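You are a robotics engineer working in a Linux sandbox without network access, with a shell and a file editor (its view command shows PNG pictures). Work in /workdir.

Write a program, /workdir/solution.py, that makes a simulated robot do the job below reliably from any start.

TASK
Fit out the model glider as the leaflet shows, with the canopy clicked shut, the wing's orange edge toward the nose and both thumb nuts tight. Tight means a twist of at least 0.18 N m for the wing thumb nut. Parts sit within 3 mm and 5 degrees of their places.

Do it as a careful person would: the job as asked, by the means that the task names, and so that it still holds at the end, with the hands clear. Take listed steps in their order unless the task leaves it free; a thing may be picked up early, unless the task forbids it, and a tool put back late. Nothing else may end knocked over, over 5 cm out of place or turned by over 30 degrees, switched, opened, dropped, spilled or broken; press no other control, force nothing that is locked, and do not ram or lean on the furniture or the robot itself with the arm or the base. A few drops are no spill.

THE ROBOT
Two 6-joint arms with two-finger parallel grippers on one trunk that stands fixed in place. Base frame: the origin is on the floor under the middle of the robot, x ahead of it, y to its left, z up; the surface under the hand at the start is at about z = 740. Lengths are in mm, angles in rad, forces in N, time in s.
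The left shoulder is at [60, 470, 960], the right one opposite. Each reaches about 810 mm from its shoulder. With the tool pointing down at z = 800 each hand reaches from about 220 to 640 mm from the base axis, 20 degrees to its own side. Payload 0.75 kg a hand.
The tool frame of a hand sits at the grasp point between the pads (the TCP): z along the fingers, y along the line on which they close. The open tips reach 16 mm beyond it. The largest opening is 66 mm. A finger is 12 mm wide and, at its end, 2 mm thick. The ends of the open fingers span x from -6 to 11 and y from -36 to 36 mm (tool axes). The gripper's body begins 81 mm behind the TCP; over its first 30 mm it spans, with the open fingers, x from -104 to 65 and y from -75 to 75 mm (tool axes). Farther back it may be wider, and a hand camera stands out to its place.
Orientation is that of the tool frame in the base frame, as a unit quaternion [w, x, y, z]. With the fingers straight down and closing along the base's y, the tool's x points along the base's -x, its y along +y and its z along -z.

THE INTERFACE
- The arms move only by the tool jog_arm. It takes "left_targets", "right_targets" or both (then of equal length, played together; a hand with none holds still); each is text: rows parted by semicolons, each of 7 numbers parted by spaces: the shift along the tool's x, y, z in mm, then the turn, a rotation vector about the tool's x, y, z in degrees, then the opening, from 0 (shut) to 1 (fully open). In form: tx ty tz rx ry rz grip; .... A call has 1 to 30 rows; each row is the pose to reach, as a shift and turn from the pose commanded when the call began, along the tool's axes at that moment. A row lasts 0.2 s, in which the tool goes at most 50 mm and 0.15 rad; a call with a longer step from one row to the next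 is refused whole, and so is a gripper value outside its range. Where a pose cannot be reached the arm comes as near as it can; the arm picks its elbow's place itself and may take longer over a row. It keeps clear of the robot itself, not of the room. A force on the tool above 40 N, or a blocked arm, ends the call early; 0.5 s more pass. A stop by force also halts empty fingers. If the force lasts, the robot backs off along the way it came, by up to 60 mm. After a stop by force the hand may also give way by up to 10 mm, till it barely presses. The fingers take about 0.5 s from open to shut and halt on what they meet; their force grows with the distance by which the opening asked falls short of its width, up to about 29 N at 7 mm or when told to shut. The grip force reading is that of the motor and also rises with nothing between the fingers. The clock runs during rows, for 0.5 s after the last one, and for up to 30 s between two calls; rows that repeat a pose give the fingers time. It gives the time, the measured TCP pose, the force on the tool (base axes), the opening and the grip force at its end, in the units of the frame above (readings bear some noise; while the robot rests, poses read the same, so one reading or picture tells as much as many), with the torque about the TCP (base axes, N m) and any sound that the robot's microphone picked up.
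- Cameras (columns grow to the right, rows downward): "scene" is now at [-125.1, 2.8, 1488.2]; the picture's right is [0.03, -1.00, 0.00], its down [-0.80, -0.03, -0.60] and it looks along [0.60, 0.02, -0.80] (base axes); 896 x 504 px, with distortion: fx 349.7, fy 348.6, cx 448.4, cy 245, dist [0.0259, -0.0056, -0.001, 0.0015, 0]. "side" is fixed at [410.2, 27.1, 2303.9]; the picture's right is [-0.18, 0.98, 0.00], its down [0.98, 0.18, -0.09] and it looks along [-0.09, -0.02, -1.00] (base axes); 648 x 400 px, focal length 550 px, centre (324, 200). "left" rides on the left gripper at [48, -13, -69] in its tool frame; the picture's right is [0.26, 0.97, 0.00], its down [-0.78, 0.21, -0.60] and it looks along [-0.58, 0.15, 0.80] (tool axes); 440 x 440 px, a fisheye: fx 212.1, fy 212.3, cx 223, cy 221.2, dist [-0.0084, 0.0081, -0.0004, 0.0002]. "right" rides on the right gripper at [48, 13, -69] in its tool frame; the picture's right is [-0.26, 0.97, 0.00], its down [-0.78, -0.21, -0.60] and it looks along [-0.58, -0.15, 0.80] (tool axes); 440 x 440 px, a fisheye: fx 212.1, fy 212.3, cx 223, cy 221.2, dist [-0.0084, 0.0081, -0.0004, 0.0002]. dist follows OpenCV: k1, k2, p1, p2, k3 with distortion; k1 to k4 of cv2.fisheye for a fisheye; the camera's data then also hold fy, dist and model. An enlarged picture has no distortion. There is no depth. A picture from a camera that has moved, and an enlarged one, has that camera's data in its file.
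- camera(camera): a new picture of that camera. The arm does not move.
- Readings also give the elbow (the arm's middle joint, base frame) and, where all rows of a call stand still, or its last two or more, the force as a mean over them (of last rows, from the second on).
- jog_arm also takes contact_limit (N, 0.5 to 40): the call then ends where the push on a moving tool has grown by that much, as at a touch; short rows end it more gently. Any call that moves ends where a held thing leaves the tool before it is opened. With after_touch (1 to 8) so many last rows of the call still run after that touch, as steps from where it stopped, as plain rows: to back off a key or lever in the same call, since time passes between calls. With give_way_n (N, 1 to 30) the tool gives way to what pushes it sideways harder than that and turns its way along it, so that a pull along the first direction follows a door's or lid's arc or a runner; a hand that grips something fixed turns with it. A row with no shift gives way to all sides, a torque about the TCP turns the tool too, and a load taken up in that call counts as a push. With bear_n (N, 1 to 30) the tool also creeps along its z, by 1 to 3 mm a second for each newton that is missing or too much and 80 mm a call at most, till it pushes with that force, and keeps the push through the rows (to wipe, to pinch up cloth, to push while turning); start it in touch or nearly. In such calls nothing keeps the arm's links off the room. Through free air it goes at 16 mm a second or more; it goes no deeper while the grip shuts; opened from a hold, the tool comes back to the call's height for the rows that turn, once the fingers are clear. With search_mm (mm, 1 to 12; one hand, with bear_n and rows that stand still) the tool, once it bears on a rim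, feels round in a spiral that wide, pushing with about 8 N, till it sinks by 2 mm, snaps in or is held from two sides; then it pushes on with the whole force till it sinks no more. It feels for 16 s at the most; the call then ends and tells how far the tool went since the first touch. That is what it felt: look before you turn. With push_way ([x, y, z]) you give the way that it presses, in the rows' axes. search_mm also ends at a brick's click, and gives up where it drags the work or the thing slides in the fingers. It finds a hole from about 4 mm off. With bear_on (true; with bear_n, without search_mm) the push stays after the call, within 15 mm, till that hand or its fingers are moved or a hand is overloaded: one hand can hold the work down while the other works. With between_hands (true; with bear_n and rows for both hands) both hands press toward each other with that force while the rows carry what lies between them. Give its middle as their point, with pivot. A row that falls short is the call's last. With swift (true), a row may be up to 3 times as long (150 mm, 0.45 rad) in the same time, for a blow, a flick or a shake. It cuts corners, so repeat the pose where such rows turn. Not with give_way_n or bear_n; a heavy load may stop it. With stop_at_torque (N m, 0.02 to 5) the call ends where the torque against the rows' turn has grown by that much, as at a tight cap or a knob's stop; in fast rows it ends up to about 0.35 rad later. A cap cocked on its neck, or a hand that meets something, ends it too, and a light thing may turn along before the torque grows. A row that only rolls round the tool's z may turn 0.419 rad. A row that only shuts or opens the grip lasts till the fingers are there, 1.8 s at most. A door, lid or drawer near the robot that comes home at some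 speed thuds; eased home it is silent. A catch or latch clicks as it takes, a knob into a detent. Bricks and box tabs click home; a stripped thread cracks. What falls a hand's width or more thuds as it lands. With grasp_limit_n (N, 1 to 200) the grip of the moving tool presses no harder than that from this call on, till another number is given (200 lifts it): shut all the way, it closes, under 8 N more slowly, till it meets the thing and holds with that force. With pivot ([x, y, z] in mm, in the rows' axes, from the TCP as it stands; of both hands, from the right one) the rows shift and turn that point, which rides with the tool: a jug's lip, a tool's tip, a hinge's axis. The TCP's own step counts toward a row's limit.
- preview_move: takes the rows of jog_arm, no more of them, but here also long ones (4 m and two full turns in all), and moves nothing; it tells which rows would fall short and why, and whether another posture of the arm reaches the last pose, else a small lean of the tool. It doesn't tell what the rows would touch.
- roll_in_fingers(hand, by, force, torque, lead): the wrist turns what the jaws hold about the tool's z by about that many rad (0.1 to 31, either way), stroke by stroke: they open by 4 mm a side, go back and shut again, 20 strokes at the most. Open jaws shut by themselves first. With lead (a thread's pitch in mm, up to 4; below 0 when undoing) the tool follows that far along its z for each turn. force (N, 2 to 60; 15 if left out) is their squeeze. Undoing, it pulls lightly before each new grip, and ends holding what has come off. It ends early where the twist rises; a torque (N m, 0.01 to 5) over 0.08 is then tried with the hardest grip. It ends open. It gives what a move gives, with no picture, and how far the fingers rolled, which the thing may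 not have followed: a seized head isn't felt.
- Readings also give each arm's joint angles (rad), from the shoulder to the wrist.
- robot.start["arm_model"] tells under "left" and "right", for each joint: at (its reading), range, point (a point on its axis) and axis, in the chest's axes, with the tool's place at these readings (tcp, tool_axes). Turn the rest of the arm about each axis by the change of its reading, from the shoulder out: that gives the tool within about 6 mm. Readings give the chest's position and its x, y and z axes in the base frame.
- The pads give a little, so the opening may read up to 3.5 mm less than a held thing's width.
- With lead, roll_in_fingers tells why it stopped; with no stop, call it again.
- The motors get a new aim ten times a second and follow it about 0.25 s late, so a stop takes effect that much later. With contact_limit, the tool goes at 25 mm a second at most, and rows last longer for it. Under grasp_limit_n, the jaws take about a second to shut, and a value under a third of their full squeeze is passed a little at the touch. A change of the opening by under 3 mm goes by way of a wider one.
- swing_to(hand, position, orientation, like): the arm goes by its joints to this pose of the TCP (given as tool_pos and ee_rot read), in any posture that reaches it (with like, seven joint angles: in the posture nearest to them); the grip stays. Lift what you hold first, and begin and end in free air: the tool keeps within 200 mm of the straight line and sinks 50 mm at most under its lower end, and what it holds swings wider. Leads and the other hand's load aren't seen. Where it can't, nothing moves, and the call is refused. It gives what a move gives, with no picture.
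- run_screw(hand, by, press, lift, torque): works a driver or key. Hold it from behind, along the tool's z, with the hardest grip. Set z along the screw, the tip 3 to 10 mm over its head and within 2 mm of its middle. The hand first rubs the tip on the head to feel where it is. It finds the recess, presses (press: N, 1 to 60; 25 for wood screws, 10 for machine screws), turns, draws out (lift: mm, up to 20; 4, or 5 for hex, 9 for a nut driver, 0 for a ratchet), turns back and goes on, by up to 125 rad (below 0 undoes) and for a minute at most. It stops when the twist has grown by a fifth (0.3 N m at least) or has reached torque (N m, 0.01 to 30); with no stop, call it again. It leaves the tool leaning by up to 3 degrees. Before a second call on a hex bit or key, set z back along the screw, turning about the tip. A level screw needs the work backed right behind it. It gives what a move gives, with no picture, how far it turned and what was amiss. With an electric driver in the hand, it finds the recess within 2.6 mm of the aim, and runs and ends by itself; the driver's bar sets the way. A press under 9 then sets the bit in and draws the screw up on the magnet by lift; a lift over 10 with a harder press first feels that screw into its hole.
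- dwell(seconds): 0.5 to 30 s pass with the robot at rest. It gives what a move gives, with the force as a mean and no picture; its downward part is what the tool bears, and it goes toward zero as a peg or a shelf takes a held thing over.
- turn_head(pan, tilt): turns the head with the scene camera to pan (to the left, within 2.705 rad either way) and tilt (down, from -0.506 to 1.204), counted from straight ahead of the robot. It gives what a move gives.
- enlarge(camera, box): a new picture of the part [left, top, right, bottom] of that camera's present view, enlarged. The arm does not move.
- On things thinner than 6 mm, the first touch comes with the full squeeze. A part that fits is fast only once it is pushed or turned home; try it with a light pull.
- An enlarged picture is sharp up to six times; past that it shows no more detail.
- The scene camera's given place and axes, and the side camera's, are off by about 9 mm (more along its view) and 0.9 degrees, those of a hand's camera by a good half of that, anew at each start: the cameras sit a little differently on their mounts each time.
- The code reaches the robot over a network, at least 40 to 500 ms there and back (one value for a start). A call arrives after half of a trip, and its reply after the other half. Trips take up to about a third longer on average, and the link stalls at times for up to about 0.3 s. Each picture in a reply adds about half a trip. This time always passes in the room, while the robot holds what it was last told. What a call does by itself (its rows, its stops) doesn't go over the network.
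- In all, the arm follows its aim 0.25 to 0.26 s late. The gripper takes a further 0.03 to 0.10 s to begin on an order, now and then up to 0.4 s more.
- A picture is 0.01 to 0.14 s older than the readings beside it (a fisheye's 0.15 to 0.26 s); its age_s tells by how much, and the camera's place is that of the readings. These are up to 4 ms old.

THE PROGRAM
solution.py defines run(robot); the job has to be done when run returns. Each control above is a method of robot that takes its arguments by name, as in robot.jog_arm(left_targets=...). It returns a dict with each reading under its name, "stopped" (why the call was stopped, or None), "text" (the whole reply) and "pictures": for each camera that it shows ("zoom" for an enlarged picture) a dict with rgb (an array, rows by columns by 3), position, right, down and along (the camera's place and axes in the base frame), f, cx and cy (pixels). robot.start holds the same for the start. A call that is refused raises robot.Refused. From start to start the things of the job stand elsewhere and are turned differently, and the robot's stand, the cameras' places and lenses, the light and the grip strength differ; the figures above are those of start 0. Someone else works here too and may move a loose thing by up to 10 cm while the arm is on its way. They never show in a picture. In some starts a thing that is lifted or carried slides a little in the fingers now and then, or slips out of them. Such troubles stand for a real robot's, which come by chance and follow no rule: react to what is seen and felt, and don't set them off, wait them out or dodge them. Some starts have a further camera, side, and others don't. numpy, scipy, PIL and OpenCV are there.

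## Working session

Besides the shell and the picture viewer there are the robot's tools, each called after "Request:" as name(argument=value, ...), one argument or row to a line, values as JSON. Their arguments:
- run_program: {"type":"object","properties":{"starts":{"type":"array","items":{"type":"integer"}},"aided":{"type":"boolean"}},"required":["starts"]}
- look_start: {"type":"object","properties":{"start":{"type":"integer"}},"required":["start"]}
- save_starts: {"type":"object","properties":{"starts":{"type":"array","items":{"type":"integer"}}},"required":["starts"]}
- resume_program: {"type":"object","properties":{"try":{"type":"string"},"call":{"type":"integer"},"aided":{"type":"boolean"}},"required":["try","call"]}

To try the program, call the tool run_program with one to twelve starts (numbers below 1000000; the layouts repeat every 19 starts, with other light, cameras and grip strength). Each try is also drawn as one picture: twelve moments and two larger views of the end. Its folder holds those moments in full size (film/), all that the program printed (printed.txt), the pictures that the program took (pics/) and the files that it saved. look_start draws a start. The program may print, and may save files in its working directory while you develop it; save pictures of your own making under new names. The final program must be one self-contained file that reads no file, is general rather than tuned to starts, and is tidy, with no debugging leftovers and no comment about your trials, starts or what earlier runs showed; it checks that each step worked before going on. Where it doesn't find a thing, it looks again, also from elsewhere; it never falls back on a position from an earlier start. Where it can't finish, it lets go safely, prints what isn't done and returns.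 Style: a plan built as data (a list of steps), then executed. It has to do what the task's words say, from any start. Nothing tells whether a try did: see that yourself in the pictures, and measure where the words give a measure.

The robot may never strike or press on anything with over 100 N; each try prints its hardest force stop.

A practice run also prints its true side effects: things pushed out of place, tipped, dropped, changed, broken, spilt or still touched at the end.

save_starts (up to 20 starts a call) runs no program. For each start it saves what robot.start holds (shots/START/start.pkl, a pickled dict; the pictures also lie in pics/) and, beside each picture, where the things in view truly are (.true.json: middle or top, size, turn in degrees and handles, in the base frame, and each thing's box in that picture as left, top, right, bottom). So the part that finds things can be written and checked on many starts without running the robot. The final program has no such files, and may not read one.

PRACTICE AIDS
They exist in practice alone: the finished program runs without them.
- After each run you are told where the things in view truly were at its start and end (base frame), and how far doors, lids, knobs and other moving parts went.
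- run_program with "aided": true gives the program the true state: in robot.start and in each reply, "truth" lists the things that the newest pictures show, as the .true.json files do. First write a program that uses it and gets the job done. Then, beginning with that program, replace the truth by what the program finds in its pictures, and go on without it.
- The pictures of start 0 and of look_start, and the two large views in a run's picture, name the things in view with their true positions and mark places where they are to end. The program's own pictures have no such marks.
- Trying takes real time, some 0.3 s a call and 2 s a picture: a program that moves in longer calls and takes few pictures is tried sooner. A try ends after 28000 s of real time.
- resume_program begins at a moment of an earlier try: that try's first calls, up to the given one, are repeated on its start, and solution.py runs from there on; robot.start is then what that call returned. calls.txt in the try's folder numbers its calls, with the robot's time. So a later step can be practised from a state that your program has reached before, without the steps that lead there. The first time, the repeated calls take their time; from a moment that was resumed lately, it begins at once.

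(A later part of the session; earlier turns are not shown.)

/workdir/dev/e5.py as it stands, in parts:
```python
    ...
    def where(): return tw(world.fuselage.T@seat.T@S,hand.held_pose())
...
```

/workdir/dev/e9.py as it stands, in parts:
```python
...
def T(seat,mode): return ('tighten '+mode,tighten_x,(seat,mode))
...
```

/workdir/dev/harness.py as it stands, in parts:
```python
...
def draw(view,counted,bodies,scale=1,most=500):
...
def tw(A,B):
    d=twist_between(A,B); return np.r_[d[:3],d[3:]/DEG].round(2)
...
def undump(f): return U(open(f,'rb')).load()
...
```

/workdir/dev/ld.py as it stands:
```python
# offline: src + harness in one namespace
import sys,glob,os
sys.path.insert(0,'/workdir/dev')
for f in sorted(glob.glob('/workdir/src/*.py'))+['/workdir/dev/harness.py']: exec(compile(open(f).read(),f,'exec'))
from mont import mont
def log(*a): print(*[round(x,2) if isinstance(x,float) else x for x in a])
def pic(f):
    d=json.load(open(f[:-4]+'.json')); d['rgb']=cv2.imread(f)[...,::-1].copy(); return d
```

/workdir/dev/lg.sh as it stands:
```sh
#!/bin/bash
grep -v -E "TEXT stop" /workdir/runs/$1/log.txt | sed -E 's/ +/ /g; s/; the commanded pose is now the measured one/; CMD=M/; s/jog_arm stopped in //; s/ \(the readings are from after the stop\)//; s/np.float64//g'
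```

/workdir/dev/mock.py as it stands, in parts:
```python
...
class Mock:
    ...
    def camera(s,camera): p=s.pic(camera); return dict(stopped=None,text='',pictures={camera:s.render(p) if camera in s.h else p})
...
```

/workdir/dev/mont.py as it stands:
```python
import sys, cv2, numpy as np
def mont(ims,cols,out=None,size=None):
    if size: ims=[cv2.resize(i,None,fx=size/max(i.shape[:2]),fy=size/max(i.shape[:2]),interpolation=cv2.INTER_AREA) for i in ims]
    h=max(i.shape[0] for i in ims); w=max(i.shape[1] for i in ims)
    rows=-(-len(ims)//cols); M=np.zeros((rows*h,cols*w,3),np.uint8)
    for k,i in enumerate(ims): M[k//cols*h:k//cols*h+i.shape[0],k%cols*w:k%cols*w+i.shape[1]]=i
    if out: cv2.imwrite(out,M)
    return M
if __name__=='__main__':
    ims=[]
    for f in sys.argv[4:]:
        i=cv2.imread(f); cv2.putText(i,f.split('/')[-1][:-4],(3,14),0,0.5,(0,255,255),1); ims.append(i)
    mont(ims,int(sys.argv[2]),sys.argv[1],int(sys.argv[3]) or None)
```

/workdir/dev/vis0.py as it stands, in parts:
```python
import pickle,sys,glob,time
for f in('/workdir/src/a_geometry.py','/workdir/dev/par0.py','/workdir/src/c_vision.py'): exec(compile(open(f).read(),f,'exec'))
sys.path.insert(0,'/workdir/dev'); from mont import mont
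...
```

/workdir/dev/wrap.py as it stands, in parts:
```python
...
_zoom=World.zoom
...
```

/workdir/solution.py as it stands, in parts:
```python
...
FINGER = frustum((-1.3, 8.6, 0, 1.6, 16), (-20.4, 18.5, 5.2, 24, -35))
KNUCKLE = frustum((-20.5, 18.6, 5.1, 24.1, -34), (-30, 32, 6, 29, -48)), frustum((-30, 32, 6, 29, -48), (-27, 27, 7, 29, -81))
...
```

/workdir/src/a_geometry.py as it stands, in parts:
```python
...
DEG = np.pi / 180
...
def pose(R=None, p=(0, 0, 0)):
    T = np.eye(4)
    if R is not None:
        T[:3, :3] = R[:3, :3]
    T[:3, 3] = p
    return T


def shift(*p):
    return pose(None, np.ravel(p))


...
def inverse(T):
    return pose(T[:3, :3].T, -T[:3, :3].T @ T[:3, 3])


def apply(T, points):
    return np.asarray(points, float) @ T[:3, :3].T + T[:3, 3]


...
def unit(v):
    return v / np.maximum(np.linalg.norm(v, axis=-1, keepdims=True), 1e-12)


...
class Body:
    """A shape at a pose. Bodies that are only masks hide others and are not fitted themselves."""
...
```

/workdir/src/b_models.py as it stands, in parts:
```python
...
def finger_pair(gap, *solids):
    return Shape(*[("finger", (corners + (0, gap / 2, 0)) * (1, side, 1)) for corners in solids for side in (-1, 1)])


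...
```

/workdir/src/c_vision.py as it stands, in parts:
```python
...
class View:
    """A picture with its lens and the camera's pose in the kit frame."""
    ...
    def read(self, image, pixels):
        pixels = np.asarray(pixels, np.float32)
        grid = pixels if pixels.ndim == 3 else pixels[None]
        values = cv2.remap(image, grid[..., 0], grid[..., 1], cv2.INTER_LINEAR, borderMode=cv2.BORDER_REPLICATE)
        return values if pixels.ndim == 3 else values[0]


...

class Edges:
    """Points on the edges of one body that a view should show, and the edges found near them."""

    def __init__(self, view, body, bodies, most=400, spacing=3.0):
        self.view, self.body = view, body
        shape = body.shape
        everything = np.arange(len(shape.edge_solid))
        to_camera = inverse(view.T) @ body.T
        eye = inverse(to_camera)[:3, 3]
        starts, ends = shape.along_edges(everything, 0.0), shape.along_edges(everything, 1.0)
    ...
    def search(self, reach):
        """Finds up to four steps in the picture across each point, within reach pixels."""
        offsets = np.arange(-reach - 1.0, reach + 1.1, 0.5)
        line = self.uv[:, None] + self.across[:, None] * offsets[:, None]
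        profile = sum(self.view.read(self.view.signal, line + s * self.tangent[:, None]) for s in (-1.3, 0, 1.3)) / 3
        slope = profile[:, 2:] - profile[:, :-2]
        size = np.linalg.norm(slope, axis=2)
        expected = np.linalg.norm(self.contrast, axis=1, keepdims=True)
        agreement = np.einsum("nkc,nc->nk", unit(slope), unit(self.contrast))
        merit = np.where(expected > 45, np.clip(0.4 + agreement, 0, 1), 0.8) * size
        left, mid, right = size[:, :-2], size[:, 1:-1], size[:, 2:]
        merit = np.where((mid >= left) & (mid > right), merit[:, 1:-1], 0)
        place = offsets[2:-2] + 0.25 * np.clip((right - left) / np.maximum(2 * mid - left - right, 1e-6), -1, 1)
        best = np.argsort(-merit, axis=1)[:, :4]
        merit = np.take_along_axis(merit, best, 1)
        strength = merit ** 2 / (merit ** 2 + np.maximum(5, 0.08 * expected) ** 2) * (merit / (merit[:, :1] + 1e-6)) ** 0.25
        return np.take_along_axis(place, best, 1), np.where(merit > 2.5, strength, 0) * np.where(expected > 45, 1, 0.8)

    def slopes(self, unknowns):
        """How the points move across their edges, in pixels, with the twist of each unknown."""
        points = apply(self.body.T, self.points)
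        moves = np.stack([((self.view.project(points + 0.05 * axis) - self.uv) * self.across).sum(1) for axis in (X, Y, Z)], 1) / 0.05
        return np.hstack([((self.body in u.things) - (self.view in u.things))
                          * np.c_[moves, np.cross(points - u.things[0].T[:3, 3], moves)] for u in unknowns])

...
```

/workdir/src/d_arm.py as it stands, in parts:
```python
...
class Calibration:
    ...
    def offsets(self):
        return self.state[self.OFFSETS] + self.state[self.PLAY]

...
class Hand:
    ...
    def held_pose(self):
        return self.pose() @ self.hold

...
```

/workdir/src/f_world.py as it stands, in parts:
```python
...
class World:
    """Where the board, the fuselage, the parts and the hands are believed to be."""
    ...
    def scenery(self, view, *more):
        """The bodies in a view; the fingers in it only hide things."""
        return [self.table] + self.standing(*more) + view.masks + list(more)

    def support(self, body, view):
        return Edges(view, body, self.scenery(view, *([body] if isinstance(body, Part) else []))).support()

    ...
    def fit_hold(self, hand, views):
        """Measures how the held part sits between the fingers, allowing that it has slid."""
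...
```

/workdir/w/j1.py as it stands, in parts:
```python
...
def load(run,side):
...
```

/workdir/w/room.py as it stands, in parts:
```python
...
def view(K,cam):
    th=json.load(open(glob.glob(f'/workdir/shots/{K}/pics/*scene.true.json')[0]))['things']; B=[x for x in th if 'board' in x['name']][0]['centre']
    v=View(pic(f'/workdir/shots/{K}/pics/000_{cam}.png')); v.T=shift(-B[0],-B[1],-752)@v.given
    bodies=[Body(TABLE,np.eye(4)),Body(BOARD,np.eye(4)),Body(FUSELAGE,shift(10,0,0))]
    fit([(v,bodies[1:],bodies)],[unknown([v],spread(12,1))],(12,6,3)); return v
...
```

View /workdir/w/m.png

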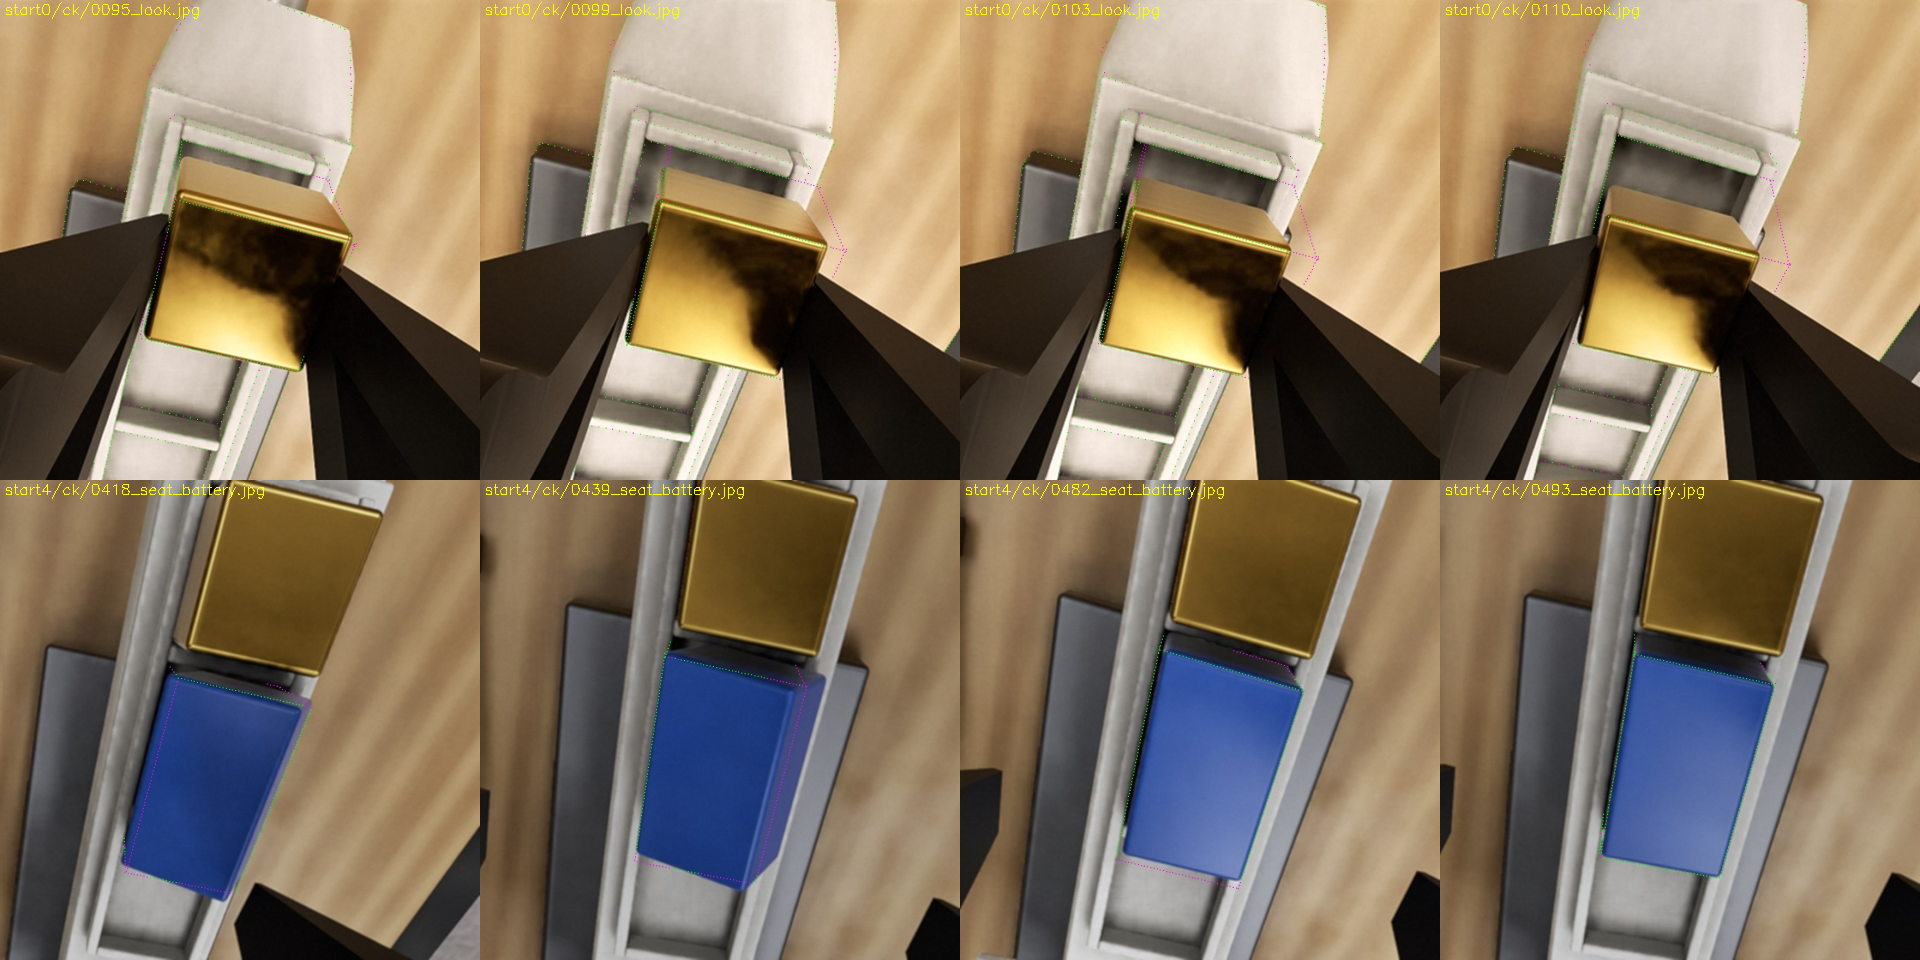

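```bash
cd /workdir && ls runs/013_start8/pics | sed -n 10,30p | tr '\n' ' '; ls runs/013_start8/ck | grep look.*pkl | tr '\n' ' '; sed -n 20,30p runs/013_start8/calls.txt | cut -c1-150
```

```text
004_left.png 006_left.json 006_left.png 010_right.json 010_right.png 013_right.json 013_right.png 017_left.json 017_left.png 018_zoom.json 018_zoom.png 023_left.json 023_left.png 032_left.json 032_left.png 033_zoom.json 033_zoom.png 035_left.json 035_left.png 036_zoom.json 036_zoom.png look0005.pkl look0010.pkl look0013.pkl look0018.pkl look0025.pkl look0028.pkl look0035.pkl look0040.pkl look0046.pkl look0049.pkl look0055.pkl look0062.pkl look0065.pkl look0071.pkl look0077.pkl look0080.pkl look0086.pkl look0095.pkl look0099.pkl look0103.pkl look0107.pkl look0110.pkl look0117.pkl look0122.pkl look0126.pkl look0135.pkl look0139.pkl look0144.pkl look0150.pkl look0153.pkl look0159.pkl look0166.pkl look0169.pkl look0172.pkl look0181.pkl 20 34.8 s jog_arm
21 35.9 s jog_arm
22 37.6 s jog_arm
23 39.1 s jog_arm
24 43.9 s jog_arm
25 44.1 s camera
26 44.4 s enlarge
27 46.8 s jog_arm
28 47.0 s camera
29 47.4 s enlarge
30 49.7 s jog_arm
```

```bash
cd /workdir && cat >> dev/ld.py <<'EOF'
def replay_zoom(d,view):
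    zs=[f for f in sorted(glob.glob(d+'/pics/*_zoom.json')) if np.linalg.norm(np.array(json.load(open(f))['position'])-view.given[:3,3])<.15]
    zs=[f[:-5]+'.png' for f in zs]
    def zoom(world,hand,v,point,span):
        c=View(pic(zs.pop(0) if len(zs)>1 else zs[0])); c.T,c.masks=v.T@inverse(v.given)@c.given,v.masks; World.lastzoom=c; return c
    World.zoom=zoom; return len(zs)
EOF
cat > w/h2.py <<'EOF'
exec(open('/workdir/dev/ld.py').read())
# residual of the stored hold against the grasp constraint
for K in (0,4,6,12,8,9,7,1):
    d=f'runs/013_start{K}'; last=None
    for f in sorted(glob.glob(d+'/ck/look*.pkl')):
        if os.path.getsize(f)<1000: continue
        n=int(f[-8:-4]); 
        if not re.search(r'\[%d \d+\] see .* hold'%(n+1),open(d+'/log.txt').read()): continue
        w,side,v=undump(f); h=w.hands[side]; p=h.holding; H=h.hold
        if (p.name,h.held_gap)!=last: print('\n',K,p.name,end=': '); last=(p.name,h.held_gap)
        if p.kind.round or p.name=='sensor': a=H[:3,2]; c=apply(H,p.kind.centre); print('[y%.1f t%.1f]'%(inverse(H)[:3,3][:2]@unit(inverse(H)[:2,1]),np.arcsin(a[1])/DEG),end=' ')
        else:
            k=np.abs(H[1,:3]).argmax(); a=H[:3,k]*np.sign(H[1,k]); mid=p.kind.centre*(p.name not in('fin',))
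            print('[y%.1f rx%.1f rz%.1f]'%((inverse(H)[:3,3]-mid)[k]*np.sign(H[1,k]),a[2]/DEG,-a[0]/DEG),end=' ')
EOF
python3 w/h2.py
```

```text
 0 ballast: [y-0.0 rx0.2 rz-0.0] [y0.7 rx1.7 rz0.3] [y-0.2 rx-0.0 rz0.3] [y-0.2 rx-0.6 rz0.1] [y1.0 rx-0.9 rz0.0] [y0.9 rx-0.0 rz1.3] [y1.4 rx0.2 rz1.0] [y2.0 rx1.7 rz1.5] [y1.5 rx2.1 rz1.4] 
 4 ballast: [y0.0 rx-0.1 rz-0.1] [y-0.1 rx-0.7 rz0.1] [y0.0 rx-0.1 rz0.0] [y0.0 rx0.5 rz0.3] [y-0.0 rx0.7 rz0.3] [y-0.2 rx0.0 rz-0.0] 
 4 battery: [y0.0 rx-0.4 rz-0.1] [y-0.1 rx-1.1 rz-0.3] [y-0.1 rx-0.7 rz0.0] [y-0.0 rx-0.9 rz-0.1] [y-0.2 rx-1.0 rz0.1] [y-0.0 rx1.9 rz-0.1] [y-0.0 rx-0.6 rz0.4] [y-0.1 rx-1.5 rz0.4] [y-0.2 rx-1.3 rz0.6] 
 4 logger: [y-0.0 rx-0.0 rz-0.2] [y0.0 rx-0.0 rz-0.0] [y1.0 rx-2.1 rz-0.9] [y1.0 rx-1.9 rz-1.0] [y0.8 rx-1.1 rz-0.9] [y0.7 rx-0.7 rz-0.7] [y0.6 rx-0.6 rz0.1] 
 4 canopy: [y-0.0 rx0.2 rz0.2] [y-0.1 rx-0.2 rz-0.0] [y-0.1 rx-0.4 rz0.0] [y-0.1 rx-0.5 rz0.1] [y-0.1 rx0.0 rz-0.2] 
 6 ballast: [y-0.0 rx-0.1 rz-0.0] [y-0.4 rx0.0 rz-0.0] [y-0.2 rx1.0 rz-0.2] [y-0.2 rx1.0 rz0.1] 
 6 battery: [y0.0 rx0.8 rz-0.1] [y-0.5 rx0.9 rz-0.3] [y-0.6 rx1.0 rz-0.2] [y-0.6 rx1.0 rz-0.2] 
 6 logger: [y0.0 rx0.2 rz-0.3] [y-0.4 rx0.3 rz-0.2] 
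 6 logger: [y-0.0 rx0.3 rz0.5] [y-0.5 rx0.8 rz0.3] [y-0.6 rx0.8 rz0.3] [y-0.6 rx0.8 rz0.2] [y-0.5 rx1.1 rz0.1] 
 6 canopy: [y0.0 rx-0.3 rz-0.1] [y-0.8 rx-0.3 rz0.1] [y-0.9 rx-0.5 rz0.1] [y-0.9 rx-0.7 rz0.2] [y-0.9 rx-0.7 rz0.1] 
 12 ballast: [y-0.0 rx-0.2 rz-0.6] [y-0.7 rx0.4 rz-0.4] [y-0.1 rx3.5 rz0.8] [y-0.2 rx3.3 rz0.8] [y-0.4 rx2.7 rz1.0] 
 12 logger: [y-0.0 rx1.3 rz0.4] [y-0.4 rx1.7 rz0.1] [y-0.2 rx0.9 rz-0.4] [y-0.2 rx1.2 rz-0.5] [y-0.2 rx1.4 rz-0.4] 
 12 canopy: [y0.0 rx0.1 rz0.5] [y-0.8 rx0.5 rz0.3] [y-0.8 rx0.5 rz0.3] [y-0.8 rx0.5 rz0.4] [y-0.9 rx0.3 rz0.5] 
 8 canopy: [y-0.0 rx0.1 rz-0.5] [y-0.4 rx0.4 rz-0.1] [y-0.2 rx0.5 rz-0.1] [y-0.2 rx0.6 rz-0.1] 
 8 nose: [y0.0 t0.2] [y-0.3 t0.7] [y-0.3 t0.6] [y-0.3 t0.6] [y-0.3 t0.5] 
 8 tailplane: [y-0.0 rx0.0 rz-0.1] [y-0.2 rx-0.4 rz0.0] [y-0.3 rx-0.6 rz0.0] [y-0.2 rx-0.6 rz0.0] 
 8 fin: [y-0.0 rx0.6 rz0.2] [y-0.0 rx0.5 rz0.1] [y-0.1 rx0.5 rz0.2] [y-0.0 rx0.4 rz0.2] [y-0.0 rx0.5 rz0.3] 
 9 canopy: [y0.0 rx0.3 rz-0.1] [y-0.2 rx0.1 rz-0.0] [y-0.2 rx-0.0 rz-0.1] [y-0.2 rx-0.1 rz-0.0] 
 9 nose: [y-0.0 t0.0] [y-0.1 t-0.1] [y-0.1 t-0.1] [y-0.1 t-0.1] [y-0.1 t-0.9] 
 9 tailplane: [y-0.0 rx0.5 rz-0.3] [y0.1 rx0.9 rz-0.1] [y0.1 rx0.7 rz-0.2] [y0.1 rx0.6 rz-0.2] [y0.1 rx0.5 rz-0.1] [y0.1 rx0.5 rz-0.1] [y0.1 rx0.5 rz-0.1] 
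 9 fin: [y0.0 rx-0.5 rz-0.1] [y0.0 rx0.0 rz0.1] [y-0.0 rx0.0 rz0.2] [y-0.0 rx0.1 rz0.2] [y0.0 rx-0.6 rz0.1] 
 7 nut: [y0.0 t0.6] [y0.2 t0.1] [y0.3 t-0.2] [y0.3 t-0.3] 
 7 nut: [y-0.0 t0.2] [y0.7 t0.2] [y0.6 t0.2] [y0.6 t0.1] [y0.6 t-0.1] 
 1 nut: [y0.0 t1.0] [y0.1 t1.1] [y0.2 t1.1] [y0.2 t1.0] [y0.2 t1.2] 
 1 sensor: [y0.0 t0.4] [y0.0 t0.5] [y-0.0 t0.5] [y0.0 t0.6] [y0.0 t-0.2] [y0.0 t0.1] [y-0.1 t0.1] [y-0.0 t0.1] [y0.0 t0.1] [y0.0 t0.1] [y0.0 t0.1] [y-0.0 t0.1] [y0.0 t0.1] [y0.8 t0.4] [y0.1 t0.2] [y0.0 t0.2] [y-0.0 t0.1] 
```

```bash
cd /workdir && cat > w/h3.py <<'EOF'
exec(open('/workdir/dev/ld.py').read())
ims=[]
for K,n in ((0,94),(4,506),(12,206),(12,928)):
    d=f'runs/013_start{K}'; w,side,v=undump(d+'/ck/look%04d.pkl'%n); h=w.hands[side]; p=h.holding; replay_zoom(d,v)
    v.T=h.calibration.camera(h.joints); v.masks=[Body(finger_pair(h.gap,FINGER,*KNUCKLE),h.pose(),mask=True)]
    c=w.zoom(h,v,None,None); p.T=h.held_pose(); a=draw(c,[p],w.scenery(c,p),2); s0=w.support(p,c); H=h.hold
    w.fit_hold(h,[v,c]); p.T=h.held_pose(); b=draw(c,[p],w.scenery(c,p),2); print(K,n,s0,h.hold_support,tw(H,h.hold),H[:3,3])
    ims.append(np.vstack([cv2.resize(x[150:-130,150:-130],(480,480),interpolation=cv2.INTER_AREA) for x in(a,b)]))
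cv2.imwrite('w/m.png',np.hstack(ims))
EOF
python3 w/h3.py
```

```text
0 94 0.5394990543343127 0.6526794047444626 [ 3.52 -0.99 -1.3   1.5   8.29  0.53] [-1.6  -0.05 12.95]Traceback (most recent call last):
  File "/workdir/w/h3.py", line 6, in <module>
    c=w.zoom(h,v,None,None); p.T=h.held_pose(); a=draw(c,[p],w.scenery(c,p),2); s0=w.support(p,c); H=h.hold
  File "<string>", line 13, in zoom
IndexError: list index out of range
```

View /workdir/w/m.png

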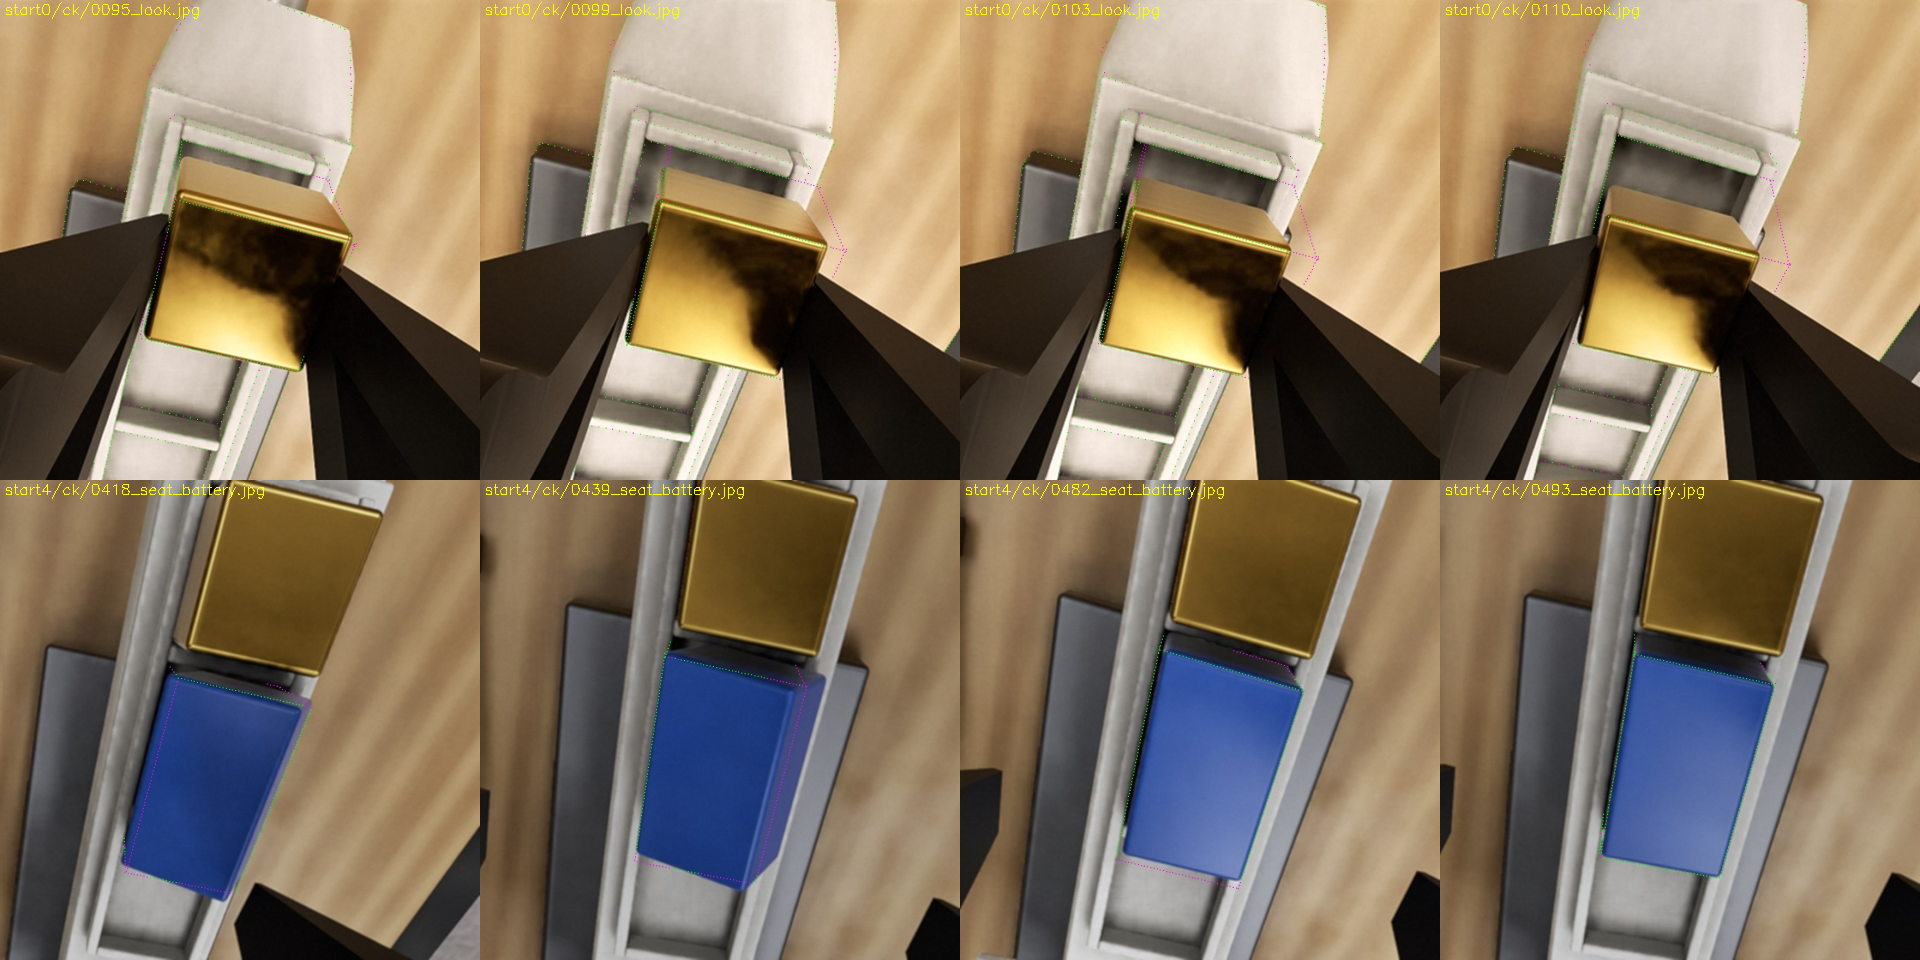

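```bash
cd /workdir && for k in 0 4 6 12 8 9; do echo $k $(ls runs/013_start$k/pics/*.png | wc -l) $(ls runs/013_start$k/pics | tail -1) $(grep -cE "camera|enlarge" runs/013_start$k/calls.txt); done
cat > w/h3.py <<'EOF'
exec(open('/workdir/dev/ld.py').read())
ims=[]
for K,n in ((0,94),(0,98),(6,190),(6,193)):
    d=f'runs/013_start{K}'; w,side,v=undump(d+'/ck/look%04d.pkl'%n); h=w.hands[side]; p=h.holding
    if not replay_zoom(d,v): print('no zoom',K,n); continue
    if n in(98,): h.hold=H
    v.T=h.calibration.camera(h.joints); v.masks=[Body(finger_pair(h.gap,FINGER,*KNUCKLE),h.pose(),mask=True)]
    c=w.zoom(h,v,None,None); p.T=h.held_pose(); a=draw(c,[p],w.scenery(c,p),2); s0=w.support(p,c); H=h.hold
    w.fit_hold(h,[v,c]); p.T=h.held_pose(); b=draw(c,[p],w.scenery(c,p),2); print(K,n,s0,h.hold_support,tw(H,h.hold),H[:3,3])
    ims.append(np.vstack([cv2.resize(x[200:-160,200:-160],(480,480),interpolation=cv2.INTER_AREA) for x in(a,b)]))
cv2.imwrite('w/m.png',np.hstack(ims))
EOF
python3 w/h3.py
```

```text
0 82 163_zoom.png 78
4 317 641_zoom.png 313
6 188 377_zoom.png 184
12 570 999_zoom.png 566
8 67 214_zoom.png 63
9 75 240_zoom.png 71
0 94 0.5394990543343127 0.6526794047444626 [ 3.52 -0.99 -1.3   1.5   8.29  0.53] [-1.6  -0.05 12.95]
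0 98 0.5664328171739389 0.6154720817421531 [ 0.08  0.34 -0.05 -0.91  0.15 -0.18] [-1.6  -0.05 12.95]
6 190 0.31453242121040076 0.7863725790234865 [-0.37  0.4  -0.41  0.11  0.44  0.01] [-0.2   0.02 12.28]
no zoom 6 193
```

```bash
cd /workdir && sed -i 's/view.given\[:3,3\])<.15/view.given[:3,3])<.45/' dev/ld.py && python3 w/h3.py
```

```text
0 94 0.5394990543343127 0.6526794047444626 [ 3.52 -0.99 -1.3   1.5   8.29  0.53] [-1.6  -0.05 12.95]
0 98 0.5664328171739389 0.6154720817421531 [ 0.08  0.34 -0.05 -0.91  0.15 -0.18] [-1.6  -0.05 12.95]
6 190 0.31453242121040076 0.7863725790234865 [-0.37  0.4  -0.41  0.11  0.44  0.01] [-0.2   0.02 12.28]
6 193 0.5437003785948705 0.698800587804922 [ 1.58 -0.42 -1.14  0.99  2.   -0.12] [-0.56  0.42 11.87]
```

View /workdir/w/m.png

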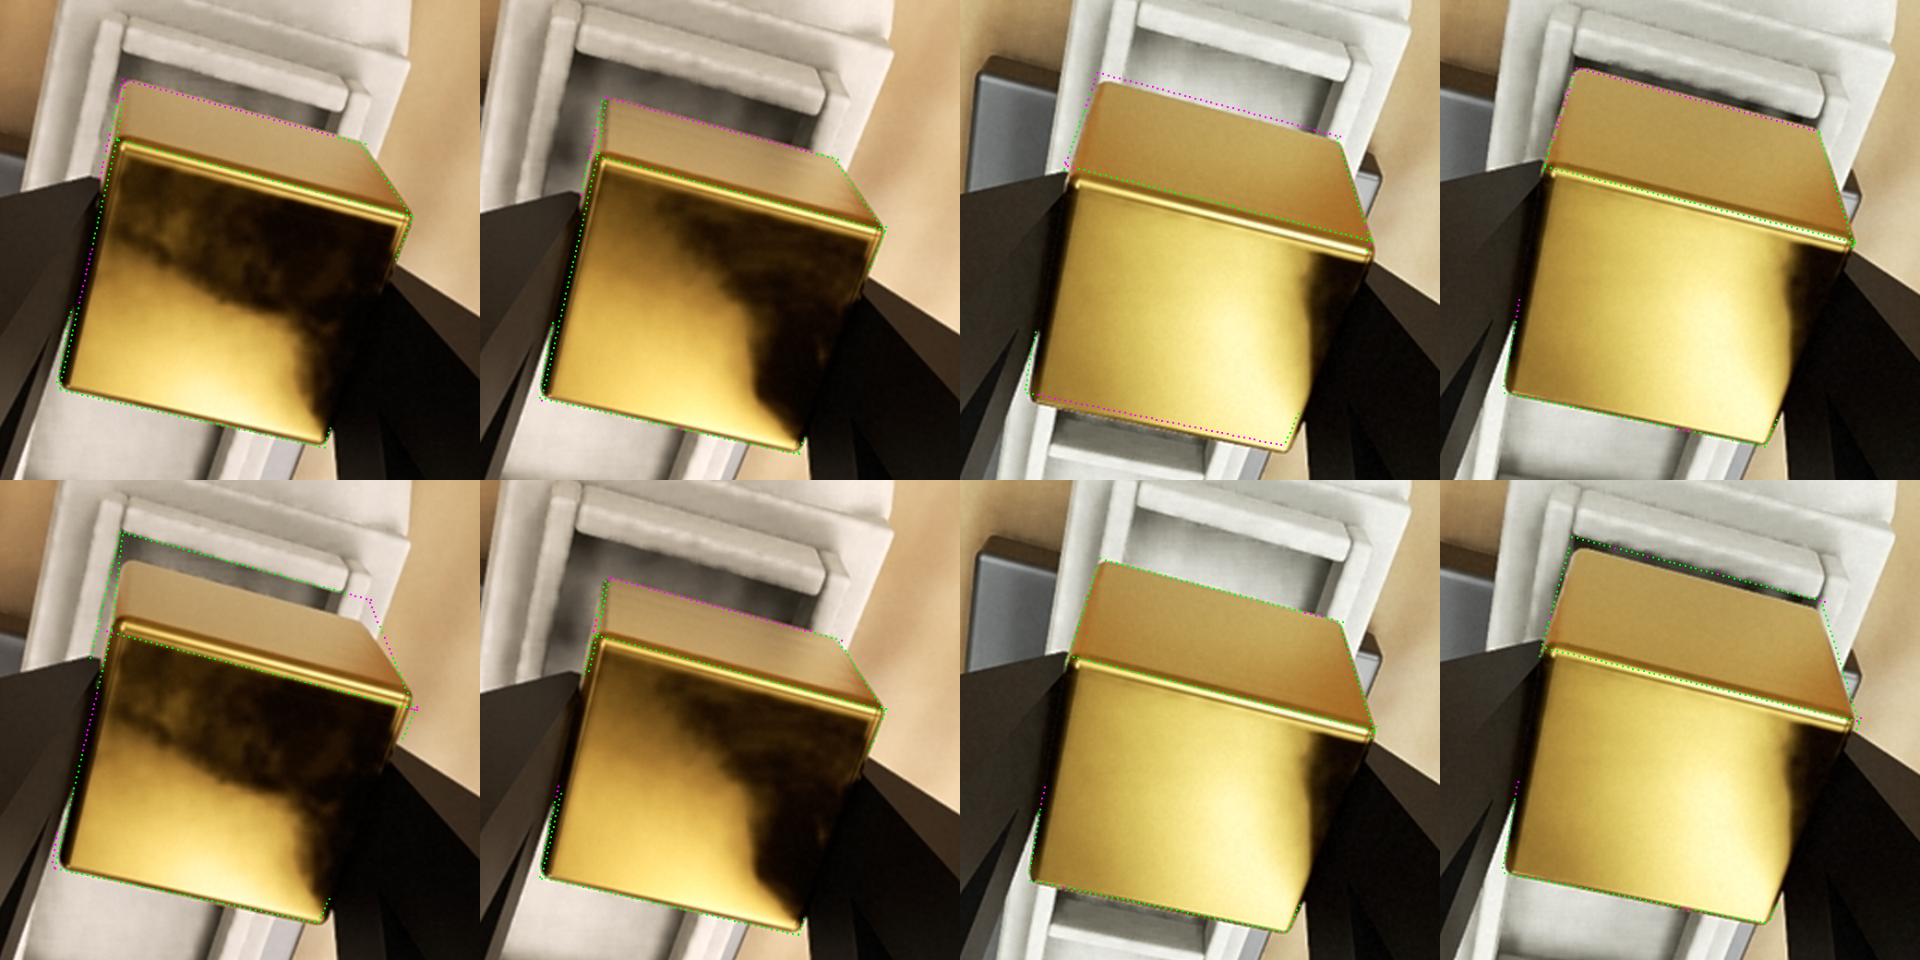

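```bash
cd /workdir && cat > w/h4.py <<'EOF'
exec(open('/workdir/dev/ld.py').read())
# chained replay of the hold fits
for K in map(int,sys.argv[1:]):
    d=f'runs/013_start{K}'; last=None; text=open(d+'/log.txt').read()
    for f in sorted(glob.glob(d+'/ck/look*.pkl')):
        n=int(f[-8:-4])
        if not re.search(r'\[%d \d+\] see .* hold'%(n+1),text): continue
        w,side,v=undump(f); h=w.hands[side]; p=h.holding
        if not replay_zoom(d,v): continue
        if (p.name,h.held_gap)!=last or tw(H,h.hold)[3:].__abs__().max()>40: print('\n',K,p.name,end=': '); last=(p.name,h.held_gap); H0=H=h.hold
        h.hold=H; v.T=h.calibration.camera(h.joints); v.masks=[Body(finger_pair(h.gap,FINGER,*KNUCKLE),h.pose(),mask=True)]
        c=w.zoom(h,v,None,None); w.fit_hold(h,[v,c]); H=h.hold; C=shift(p.kind.centre); t=tw(H0@C,H@C)
        print('[%.1f %.1f %.0f|%.2f]'%(t[0],t[2],t[4],h.hold_support),end=' ',flush=True)
EOF
cp -r src w/src_013
python3 - <<'EOF'
p='/workdir/src/c_vision.py'; s=open(p).read()
old=s[s.index("        expected = np.linalg.norm(self.contrast, axis=1, keepdims=True)"):s.index("    def slopes(self, unknowns)")]
new='''        expected = np.linalg.norm(self.contrast, axis=1, keepdims=True)
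        merit = likeness(slope, self.contrast)
        left, mid, right = size[:, :-2], size[:, 1:-1], size[:, 2:]
        peaks = np.where((mid >= left) & (mid > right) & (mid > 2.5), mid, 0)
        place = offsets[2:-2] + 0.25 * np.clip((right - left) / np.maximum(2 * mid - left - right, 1e-6), -1, 1)
        strength = merit[:, 1:-1] * peaks ** 2 / (peaks ** 2 + np.maximum(6, 0.08 * expected) ** 2)
        peaks = peaks * merit[:, 1:-1]
        strength *= (peaks / (peaks.max(1, keepdims=True) + 1e-6)) ** 0.25
        best = np.argsort(-strength, axis=1)[:, :4]
        return np.take_along_axis(place, best, 1), np.take_along_axis(strength, best, 1)

'''
s=s.replace(old,new)
s=s.replace('''class Edges:
''','''def likeness(steps, contrasts):
    """How well steps in a picture agree with the contrast expected at their point. Shadows change brightness, not tint."""
    steps = unit(steps)
    agreement = np.einsum("nkc,nc->nk", steps, unit(contrasts))
    tint = np.einsum("nkc,nc->nk", steps[..., 1:], unit(contrasts[:, 1:]))
    return np.select([np.linalg.norm(contrasts[:, 1:], axis=1)[:, None] > 38, np.linalg.norm(contrasts, axis=1)[:, None] > 45],
                     [np.clip(0.2 + 0.4 * np.maximum(agreement, 0) + 2.5 * tint, 0, 1), np.clip(0.5 + agreement, 0, 1)], 0.8)


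class Edges:
''')
open(p,'w').write(s)
EOF
(OMP_NUM_THREADS=1 python3 w/h4.py 0 4 8 9 > w/o1.txt 2>&1 & OMP_NUM_THREADS=1 python3 w/h4.py 6 12 7 1 > w/o2.txt 2>&1; wait); cat w/o1.txt w/o2.txt
```

```text
 0 ballast: [0.2 -0.1 0|0.72] [0.1 -0.0 0|0.71] [0.1 -0.1 0|0.70] [0.2 -0.3 0|0.71] [0.2 -0.3 0|0.64] [0.2 -0.3 0|0.72] [0.2 -0.4 0|0.71] [0.1 -0.5 0|0.73] [0.2 -0.6 0|0.68] 
 4 ballast: [-0.4 -1.2 0|0.66] [-0.3 -1.6 0|0.68] 
 4 ballast: [0.0 0.5 -0|0.72] [-0.0 0.7 -1|0.68] [-0.1 0.9 -1|0.65] [-0.7 1.5 -2|0.72] 
 4 battery: [1.5 -0.6 0|0.75] [1.3 -0.3 0|0.62] [1.4 -0.5 0|0.60] [1.1 -0.2 0|0.75] [1.3 -0.3 0|0.75] [0.9 -2.3 -1|0.81] [0.8 -2.6 -1|0.61] [0.6 -2.4 -2|0.67] [0.7 -2.6 -1|0.69] 
 4 logger: [2.9 -1.1 -0|0.68] [3.1 -1.6 -0|0.67] [3.2 -1.8 -0|0.66] [3.4 -2.1 -0|0.57] [3.4 -2.4 -0|0.64] [3.5 -2.8 -1|0.69] [3.2 -3.5 -0|0.63] 
 4 canopy: [0.6 -0.7 0|0.80] [0.7 -0.8 1|0.87] [0.8 -0.7 1|0.83] [0.8 -1.0 -1|0.85] [0.7 -1.1 -1|0.86] 
 8 canopy: [-0.1 -0.6 0|0.82] [0.1 -0.6 0|0.81] [-0.0 -0.6 0|0.79] [-0.1 -0.8 1|0.75] 
 8 nose: [1.6 0.2 0|0.79] [1.7 0.2 0|0.81] [1.7 0.2 0|0.84] [1.7 -0.5 -4|0.80] [1.5 0.4 -2|0.84] 
 8 tailplane: [-0.7 -0.3 -0|0.79] [-0.8 -0.4 -0|0.81] [-0.8 -0.3 -0|0.81] [-0.8 -0.3 -0|0.82] 
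 8 fin: [-0.7 -0.3 -0|0.70] [-0.7 -0.3 -0|0.69] [-0.8 -0.2 -0|0.68] [-0.7 -0.3 -1|0.64] [-0.6 -0.3 -1|0.64] 
 9 canopy: [1.5 0.6 -0|0.85] [1.4 0.5 -0|0.89] [1.4 0.5 -0|0.82] [1.4 0.4 -0|0.85] 
 9 nose: [1.3 -0.5 0|0.85] [1.3 -0.6 0|0.87] [1.3 -0.5 0|0.89] [0.7 0.1 3|0.83] [0.9 0.1 3|0.86] 
 9 tailplane: [-1.2 -0.9 -0|0.76] [-1.2 -0.9 -0|0.82] [-1.3 -0.8 -0|0.84] [-1.3 -0.8 -0|0.84] [-1.3 -0.8 -0|0.85] [-1.3 -0.8 -0|0.81] [-1.2 -0.8 -0|0.81] 
 9 fin: [-0.4 0.9 0|0.63] [-0.5 1.5 0|0.63] [-1.9 7.5 1|0.66] [-2.0 7.1 1|0.69] [-2.4 7.1 1|0.70] 
 6 ballast: [-0.4 -0.4 0|0.78] [-0.2 -0.8 0|0.83] [-0.1 -1.0 0|0.78] [-0.1 -1.1 0|0.76] 
 6 battery: [0.2 0.9 -1|0.86] [0.1 1.0 -1|0.84] [0.1 1.0 -1|0.84] [0.2 1.0 -1|0.81] 
 6 logger: [0.7 -1.1 1|0.90] [0.7 -1.2 2|0.74] 
 6 logger: [1.2 -0.2 -1|0.74] [1.3 -0.4 -1|0.69] [1.3 -0.5 -1|0.65] [1.1 -0.4 -2|0.73] [0.9 -0.3 -2|0.72] 
 6 canopy: [1.5 -0.1 0|0.79] [1.6 -0.2 0|0.83] [1.6 -0.2 0|0.83] [1.6 -0.3 0|0.83] [1.5 -0.3 0|0.84] 
 12 ballast: [1.6 -0.7 1|0.65] [1.7 -1.0 0|0.67] [1.8 -1.0 1|0.61] [1.2 -0.6 -0|0.63] [0.8 -0.0 -1|0.62] 
 12 logger: [-1.9 -1.2 -1|0.68] [-1.9 -1.3 -1|0.63] [-1.6 -1.5 -1|0.66] [-1.7 -1.6 -1|0.66] [-2.0 -1.7 -1|0.64] 
 12 canopy: [0.1 0.2 -0|0.86] [0.1 0.2 -0|0.86] [0.1 0.3 -1|0.80] [0.0 0.0 -5|0.77] [0.0 -0.1 -5|0.76] 
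 7 nut: [-0.4 -0.7 0|0.57] [-0.2 -0.8 0|0.57] [-0.2 -0.9 0|0.71] [-0.1 -0.9 -0|0.67] 
 7 nut: [1.2 -0.6 -0|0.75] [1.2 -0.5 -0|0.78] [1.3 -0.6 0|0.78] [0.9 -1.8 -1|0.77] [1.1 -1.9 -1|0.79] 
 1 nut: [0.2 0.6 -1|0.57] [-0.0 0.7 -1|0.57] [-0.0 0.8 -1|0.60] [-0.1 0.8 -3|0.63] [-0.4 0.8 -4|0.65] 
 1 sensor: [-1.2 -1.1 -0|0.62] [-1.1 -1.2 -0|0.60] [-1.0 -1.3 0|0.63] [-1.1 -1.3 0|0.62] 
 1 sensor: [-0.2 -0.1 0|0.62] [-0.1 -0.2 0|0.60] [-0.3 -0.3 0|0.62] [-0.3 -0.1 0|0.60] [-0.1 -0.3 0|0.61] [-0.2 -0.3 0|0.61] [-0.2 -0.3 0|0.58] [-0.1 -0.3 0|0.62] [-0.2 -0.3 0|0.60] [-0.1 -0.4 0|0.62] [-0.1 -0.3 0|0.62] [-0.1 -0.3 0|0.60] 
```

```bash
cd /workdir && cat > w/h3.py <<'EOF'
exec(open('/workdir/dev/ld.py').read())
ims=[]
for a in sys.argv[1:]:
    K,n=map(int,a.split(':'))
    d=f'runs/013_start{K}'; w,side,v=undump(d+'/ck/look%04d.pkl'%n); h=w.hands[side]; p=h.holding
    if not replay_zoom(d,v): print('no zoom',K,n); continue
    v.T=h.calibration.camera(h.joints); v.masks=[Body(finger_pair(h.gap,FINGER,*KNUCKLE),h.pose(),mask=True)]
    c=w.zoom(h,v,None,None); p.T=h.held_pose(); a=draw(c,[p],w.scenery(c,p),2); s0=w.support(p,c); H=h.hold
    w.fit_hold(h,[v,c]); p.T=h.held_pose(); b=draw(c,[p],w.scenery(c,p),2); print(K,n,s0,h.hold_support,tw(H,h.hold),H[:3,3])
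    ims.append(np.vstack([cv2.resize(x[100:-100,100:-100],(480,480),interpolation=cv2.INTER_AREA) for x in(a,b)]))
cv2.imwrite('w/m.png',np.hstack(ims))
EOF
dev/lg.sh 013_start7 | grep -E "hold" | head -3;  dev/lg.sh 013_start1 | grep -E "hold" | sed -n 7,8p; python3 w/h3.py 9:173 9:184 8:150 4:506
```

```text
[51 82] see r d [0.7 -0.8 0.5 -0.1 -0.1 0] fus [-0.5 0.4 0.1] sup 0.77 hold [0.3 0.2 0.7 0 0.6 0] 0.6
[55 87] see r d [0.1 0.1 -0.2 0 0 0] fus [-0.5 0.3 0.1] sup 0.79 hold [0 -0.2 0.1 0.1 0.3 0] 0.6
[58 90] see r d [0.1 -0.1 0.1 0 0 0] fus [-0.4 0.5 0.1] sup 0.8 hold [0 0 0.1 0.1 0.1 0] 0.74
[284 552] see r d [0.1 -0.2 -0.1 0 0 0] fus [-0.1 -2.1 -0.7] sup 0.4 hold [0 -0.1 0.2 0 0 0] 0.7
[289 560] see r d [-0.2 -0.1 -0.4 0 0.1 0] fus [-0.1 -2.3 -0.8] sup 0.37 hold [0 0.1 0.1 0.1 0 0] 0.73
9 173 0.2163816286305557 0.6296714347245607 [-0.26  0.3   0.91  0.95  0.18  0.63] [-0.16  0.05  6.19]
9 184 0.7166716719406601 0.7181300581873211 [ 0.04  0.04 -0.05 -0.02  0.14  0.02] [-1.34 -0.01 11.32]
8 150 0.46043750456674715 0.704476712998967 [-0.94  0.01 -0.29 -0.02 -0.42 -0.16] [-0.05 -0.06  6.23]
4 506 0.18838785374840106 0.6759726955544896 [ 2.87 -0.07 -1.14 -0.12 -0.27  0.14] [-1.45  0.01 14.09]
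```

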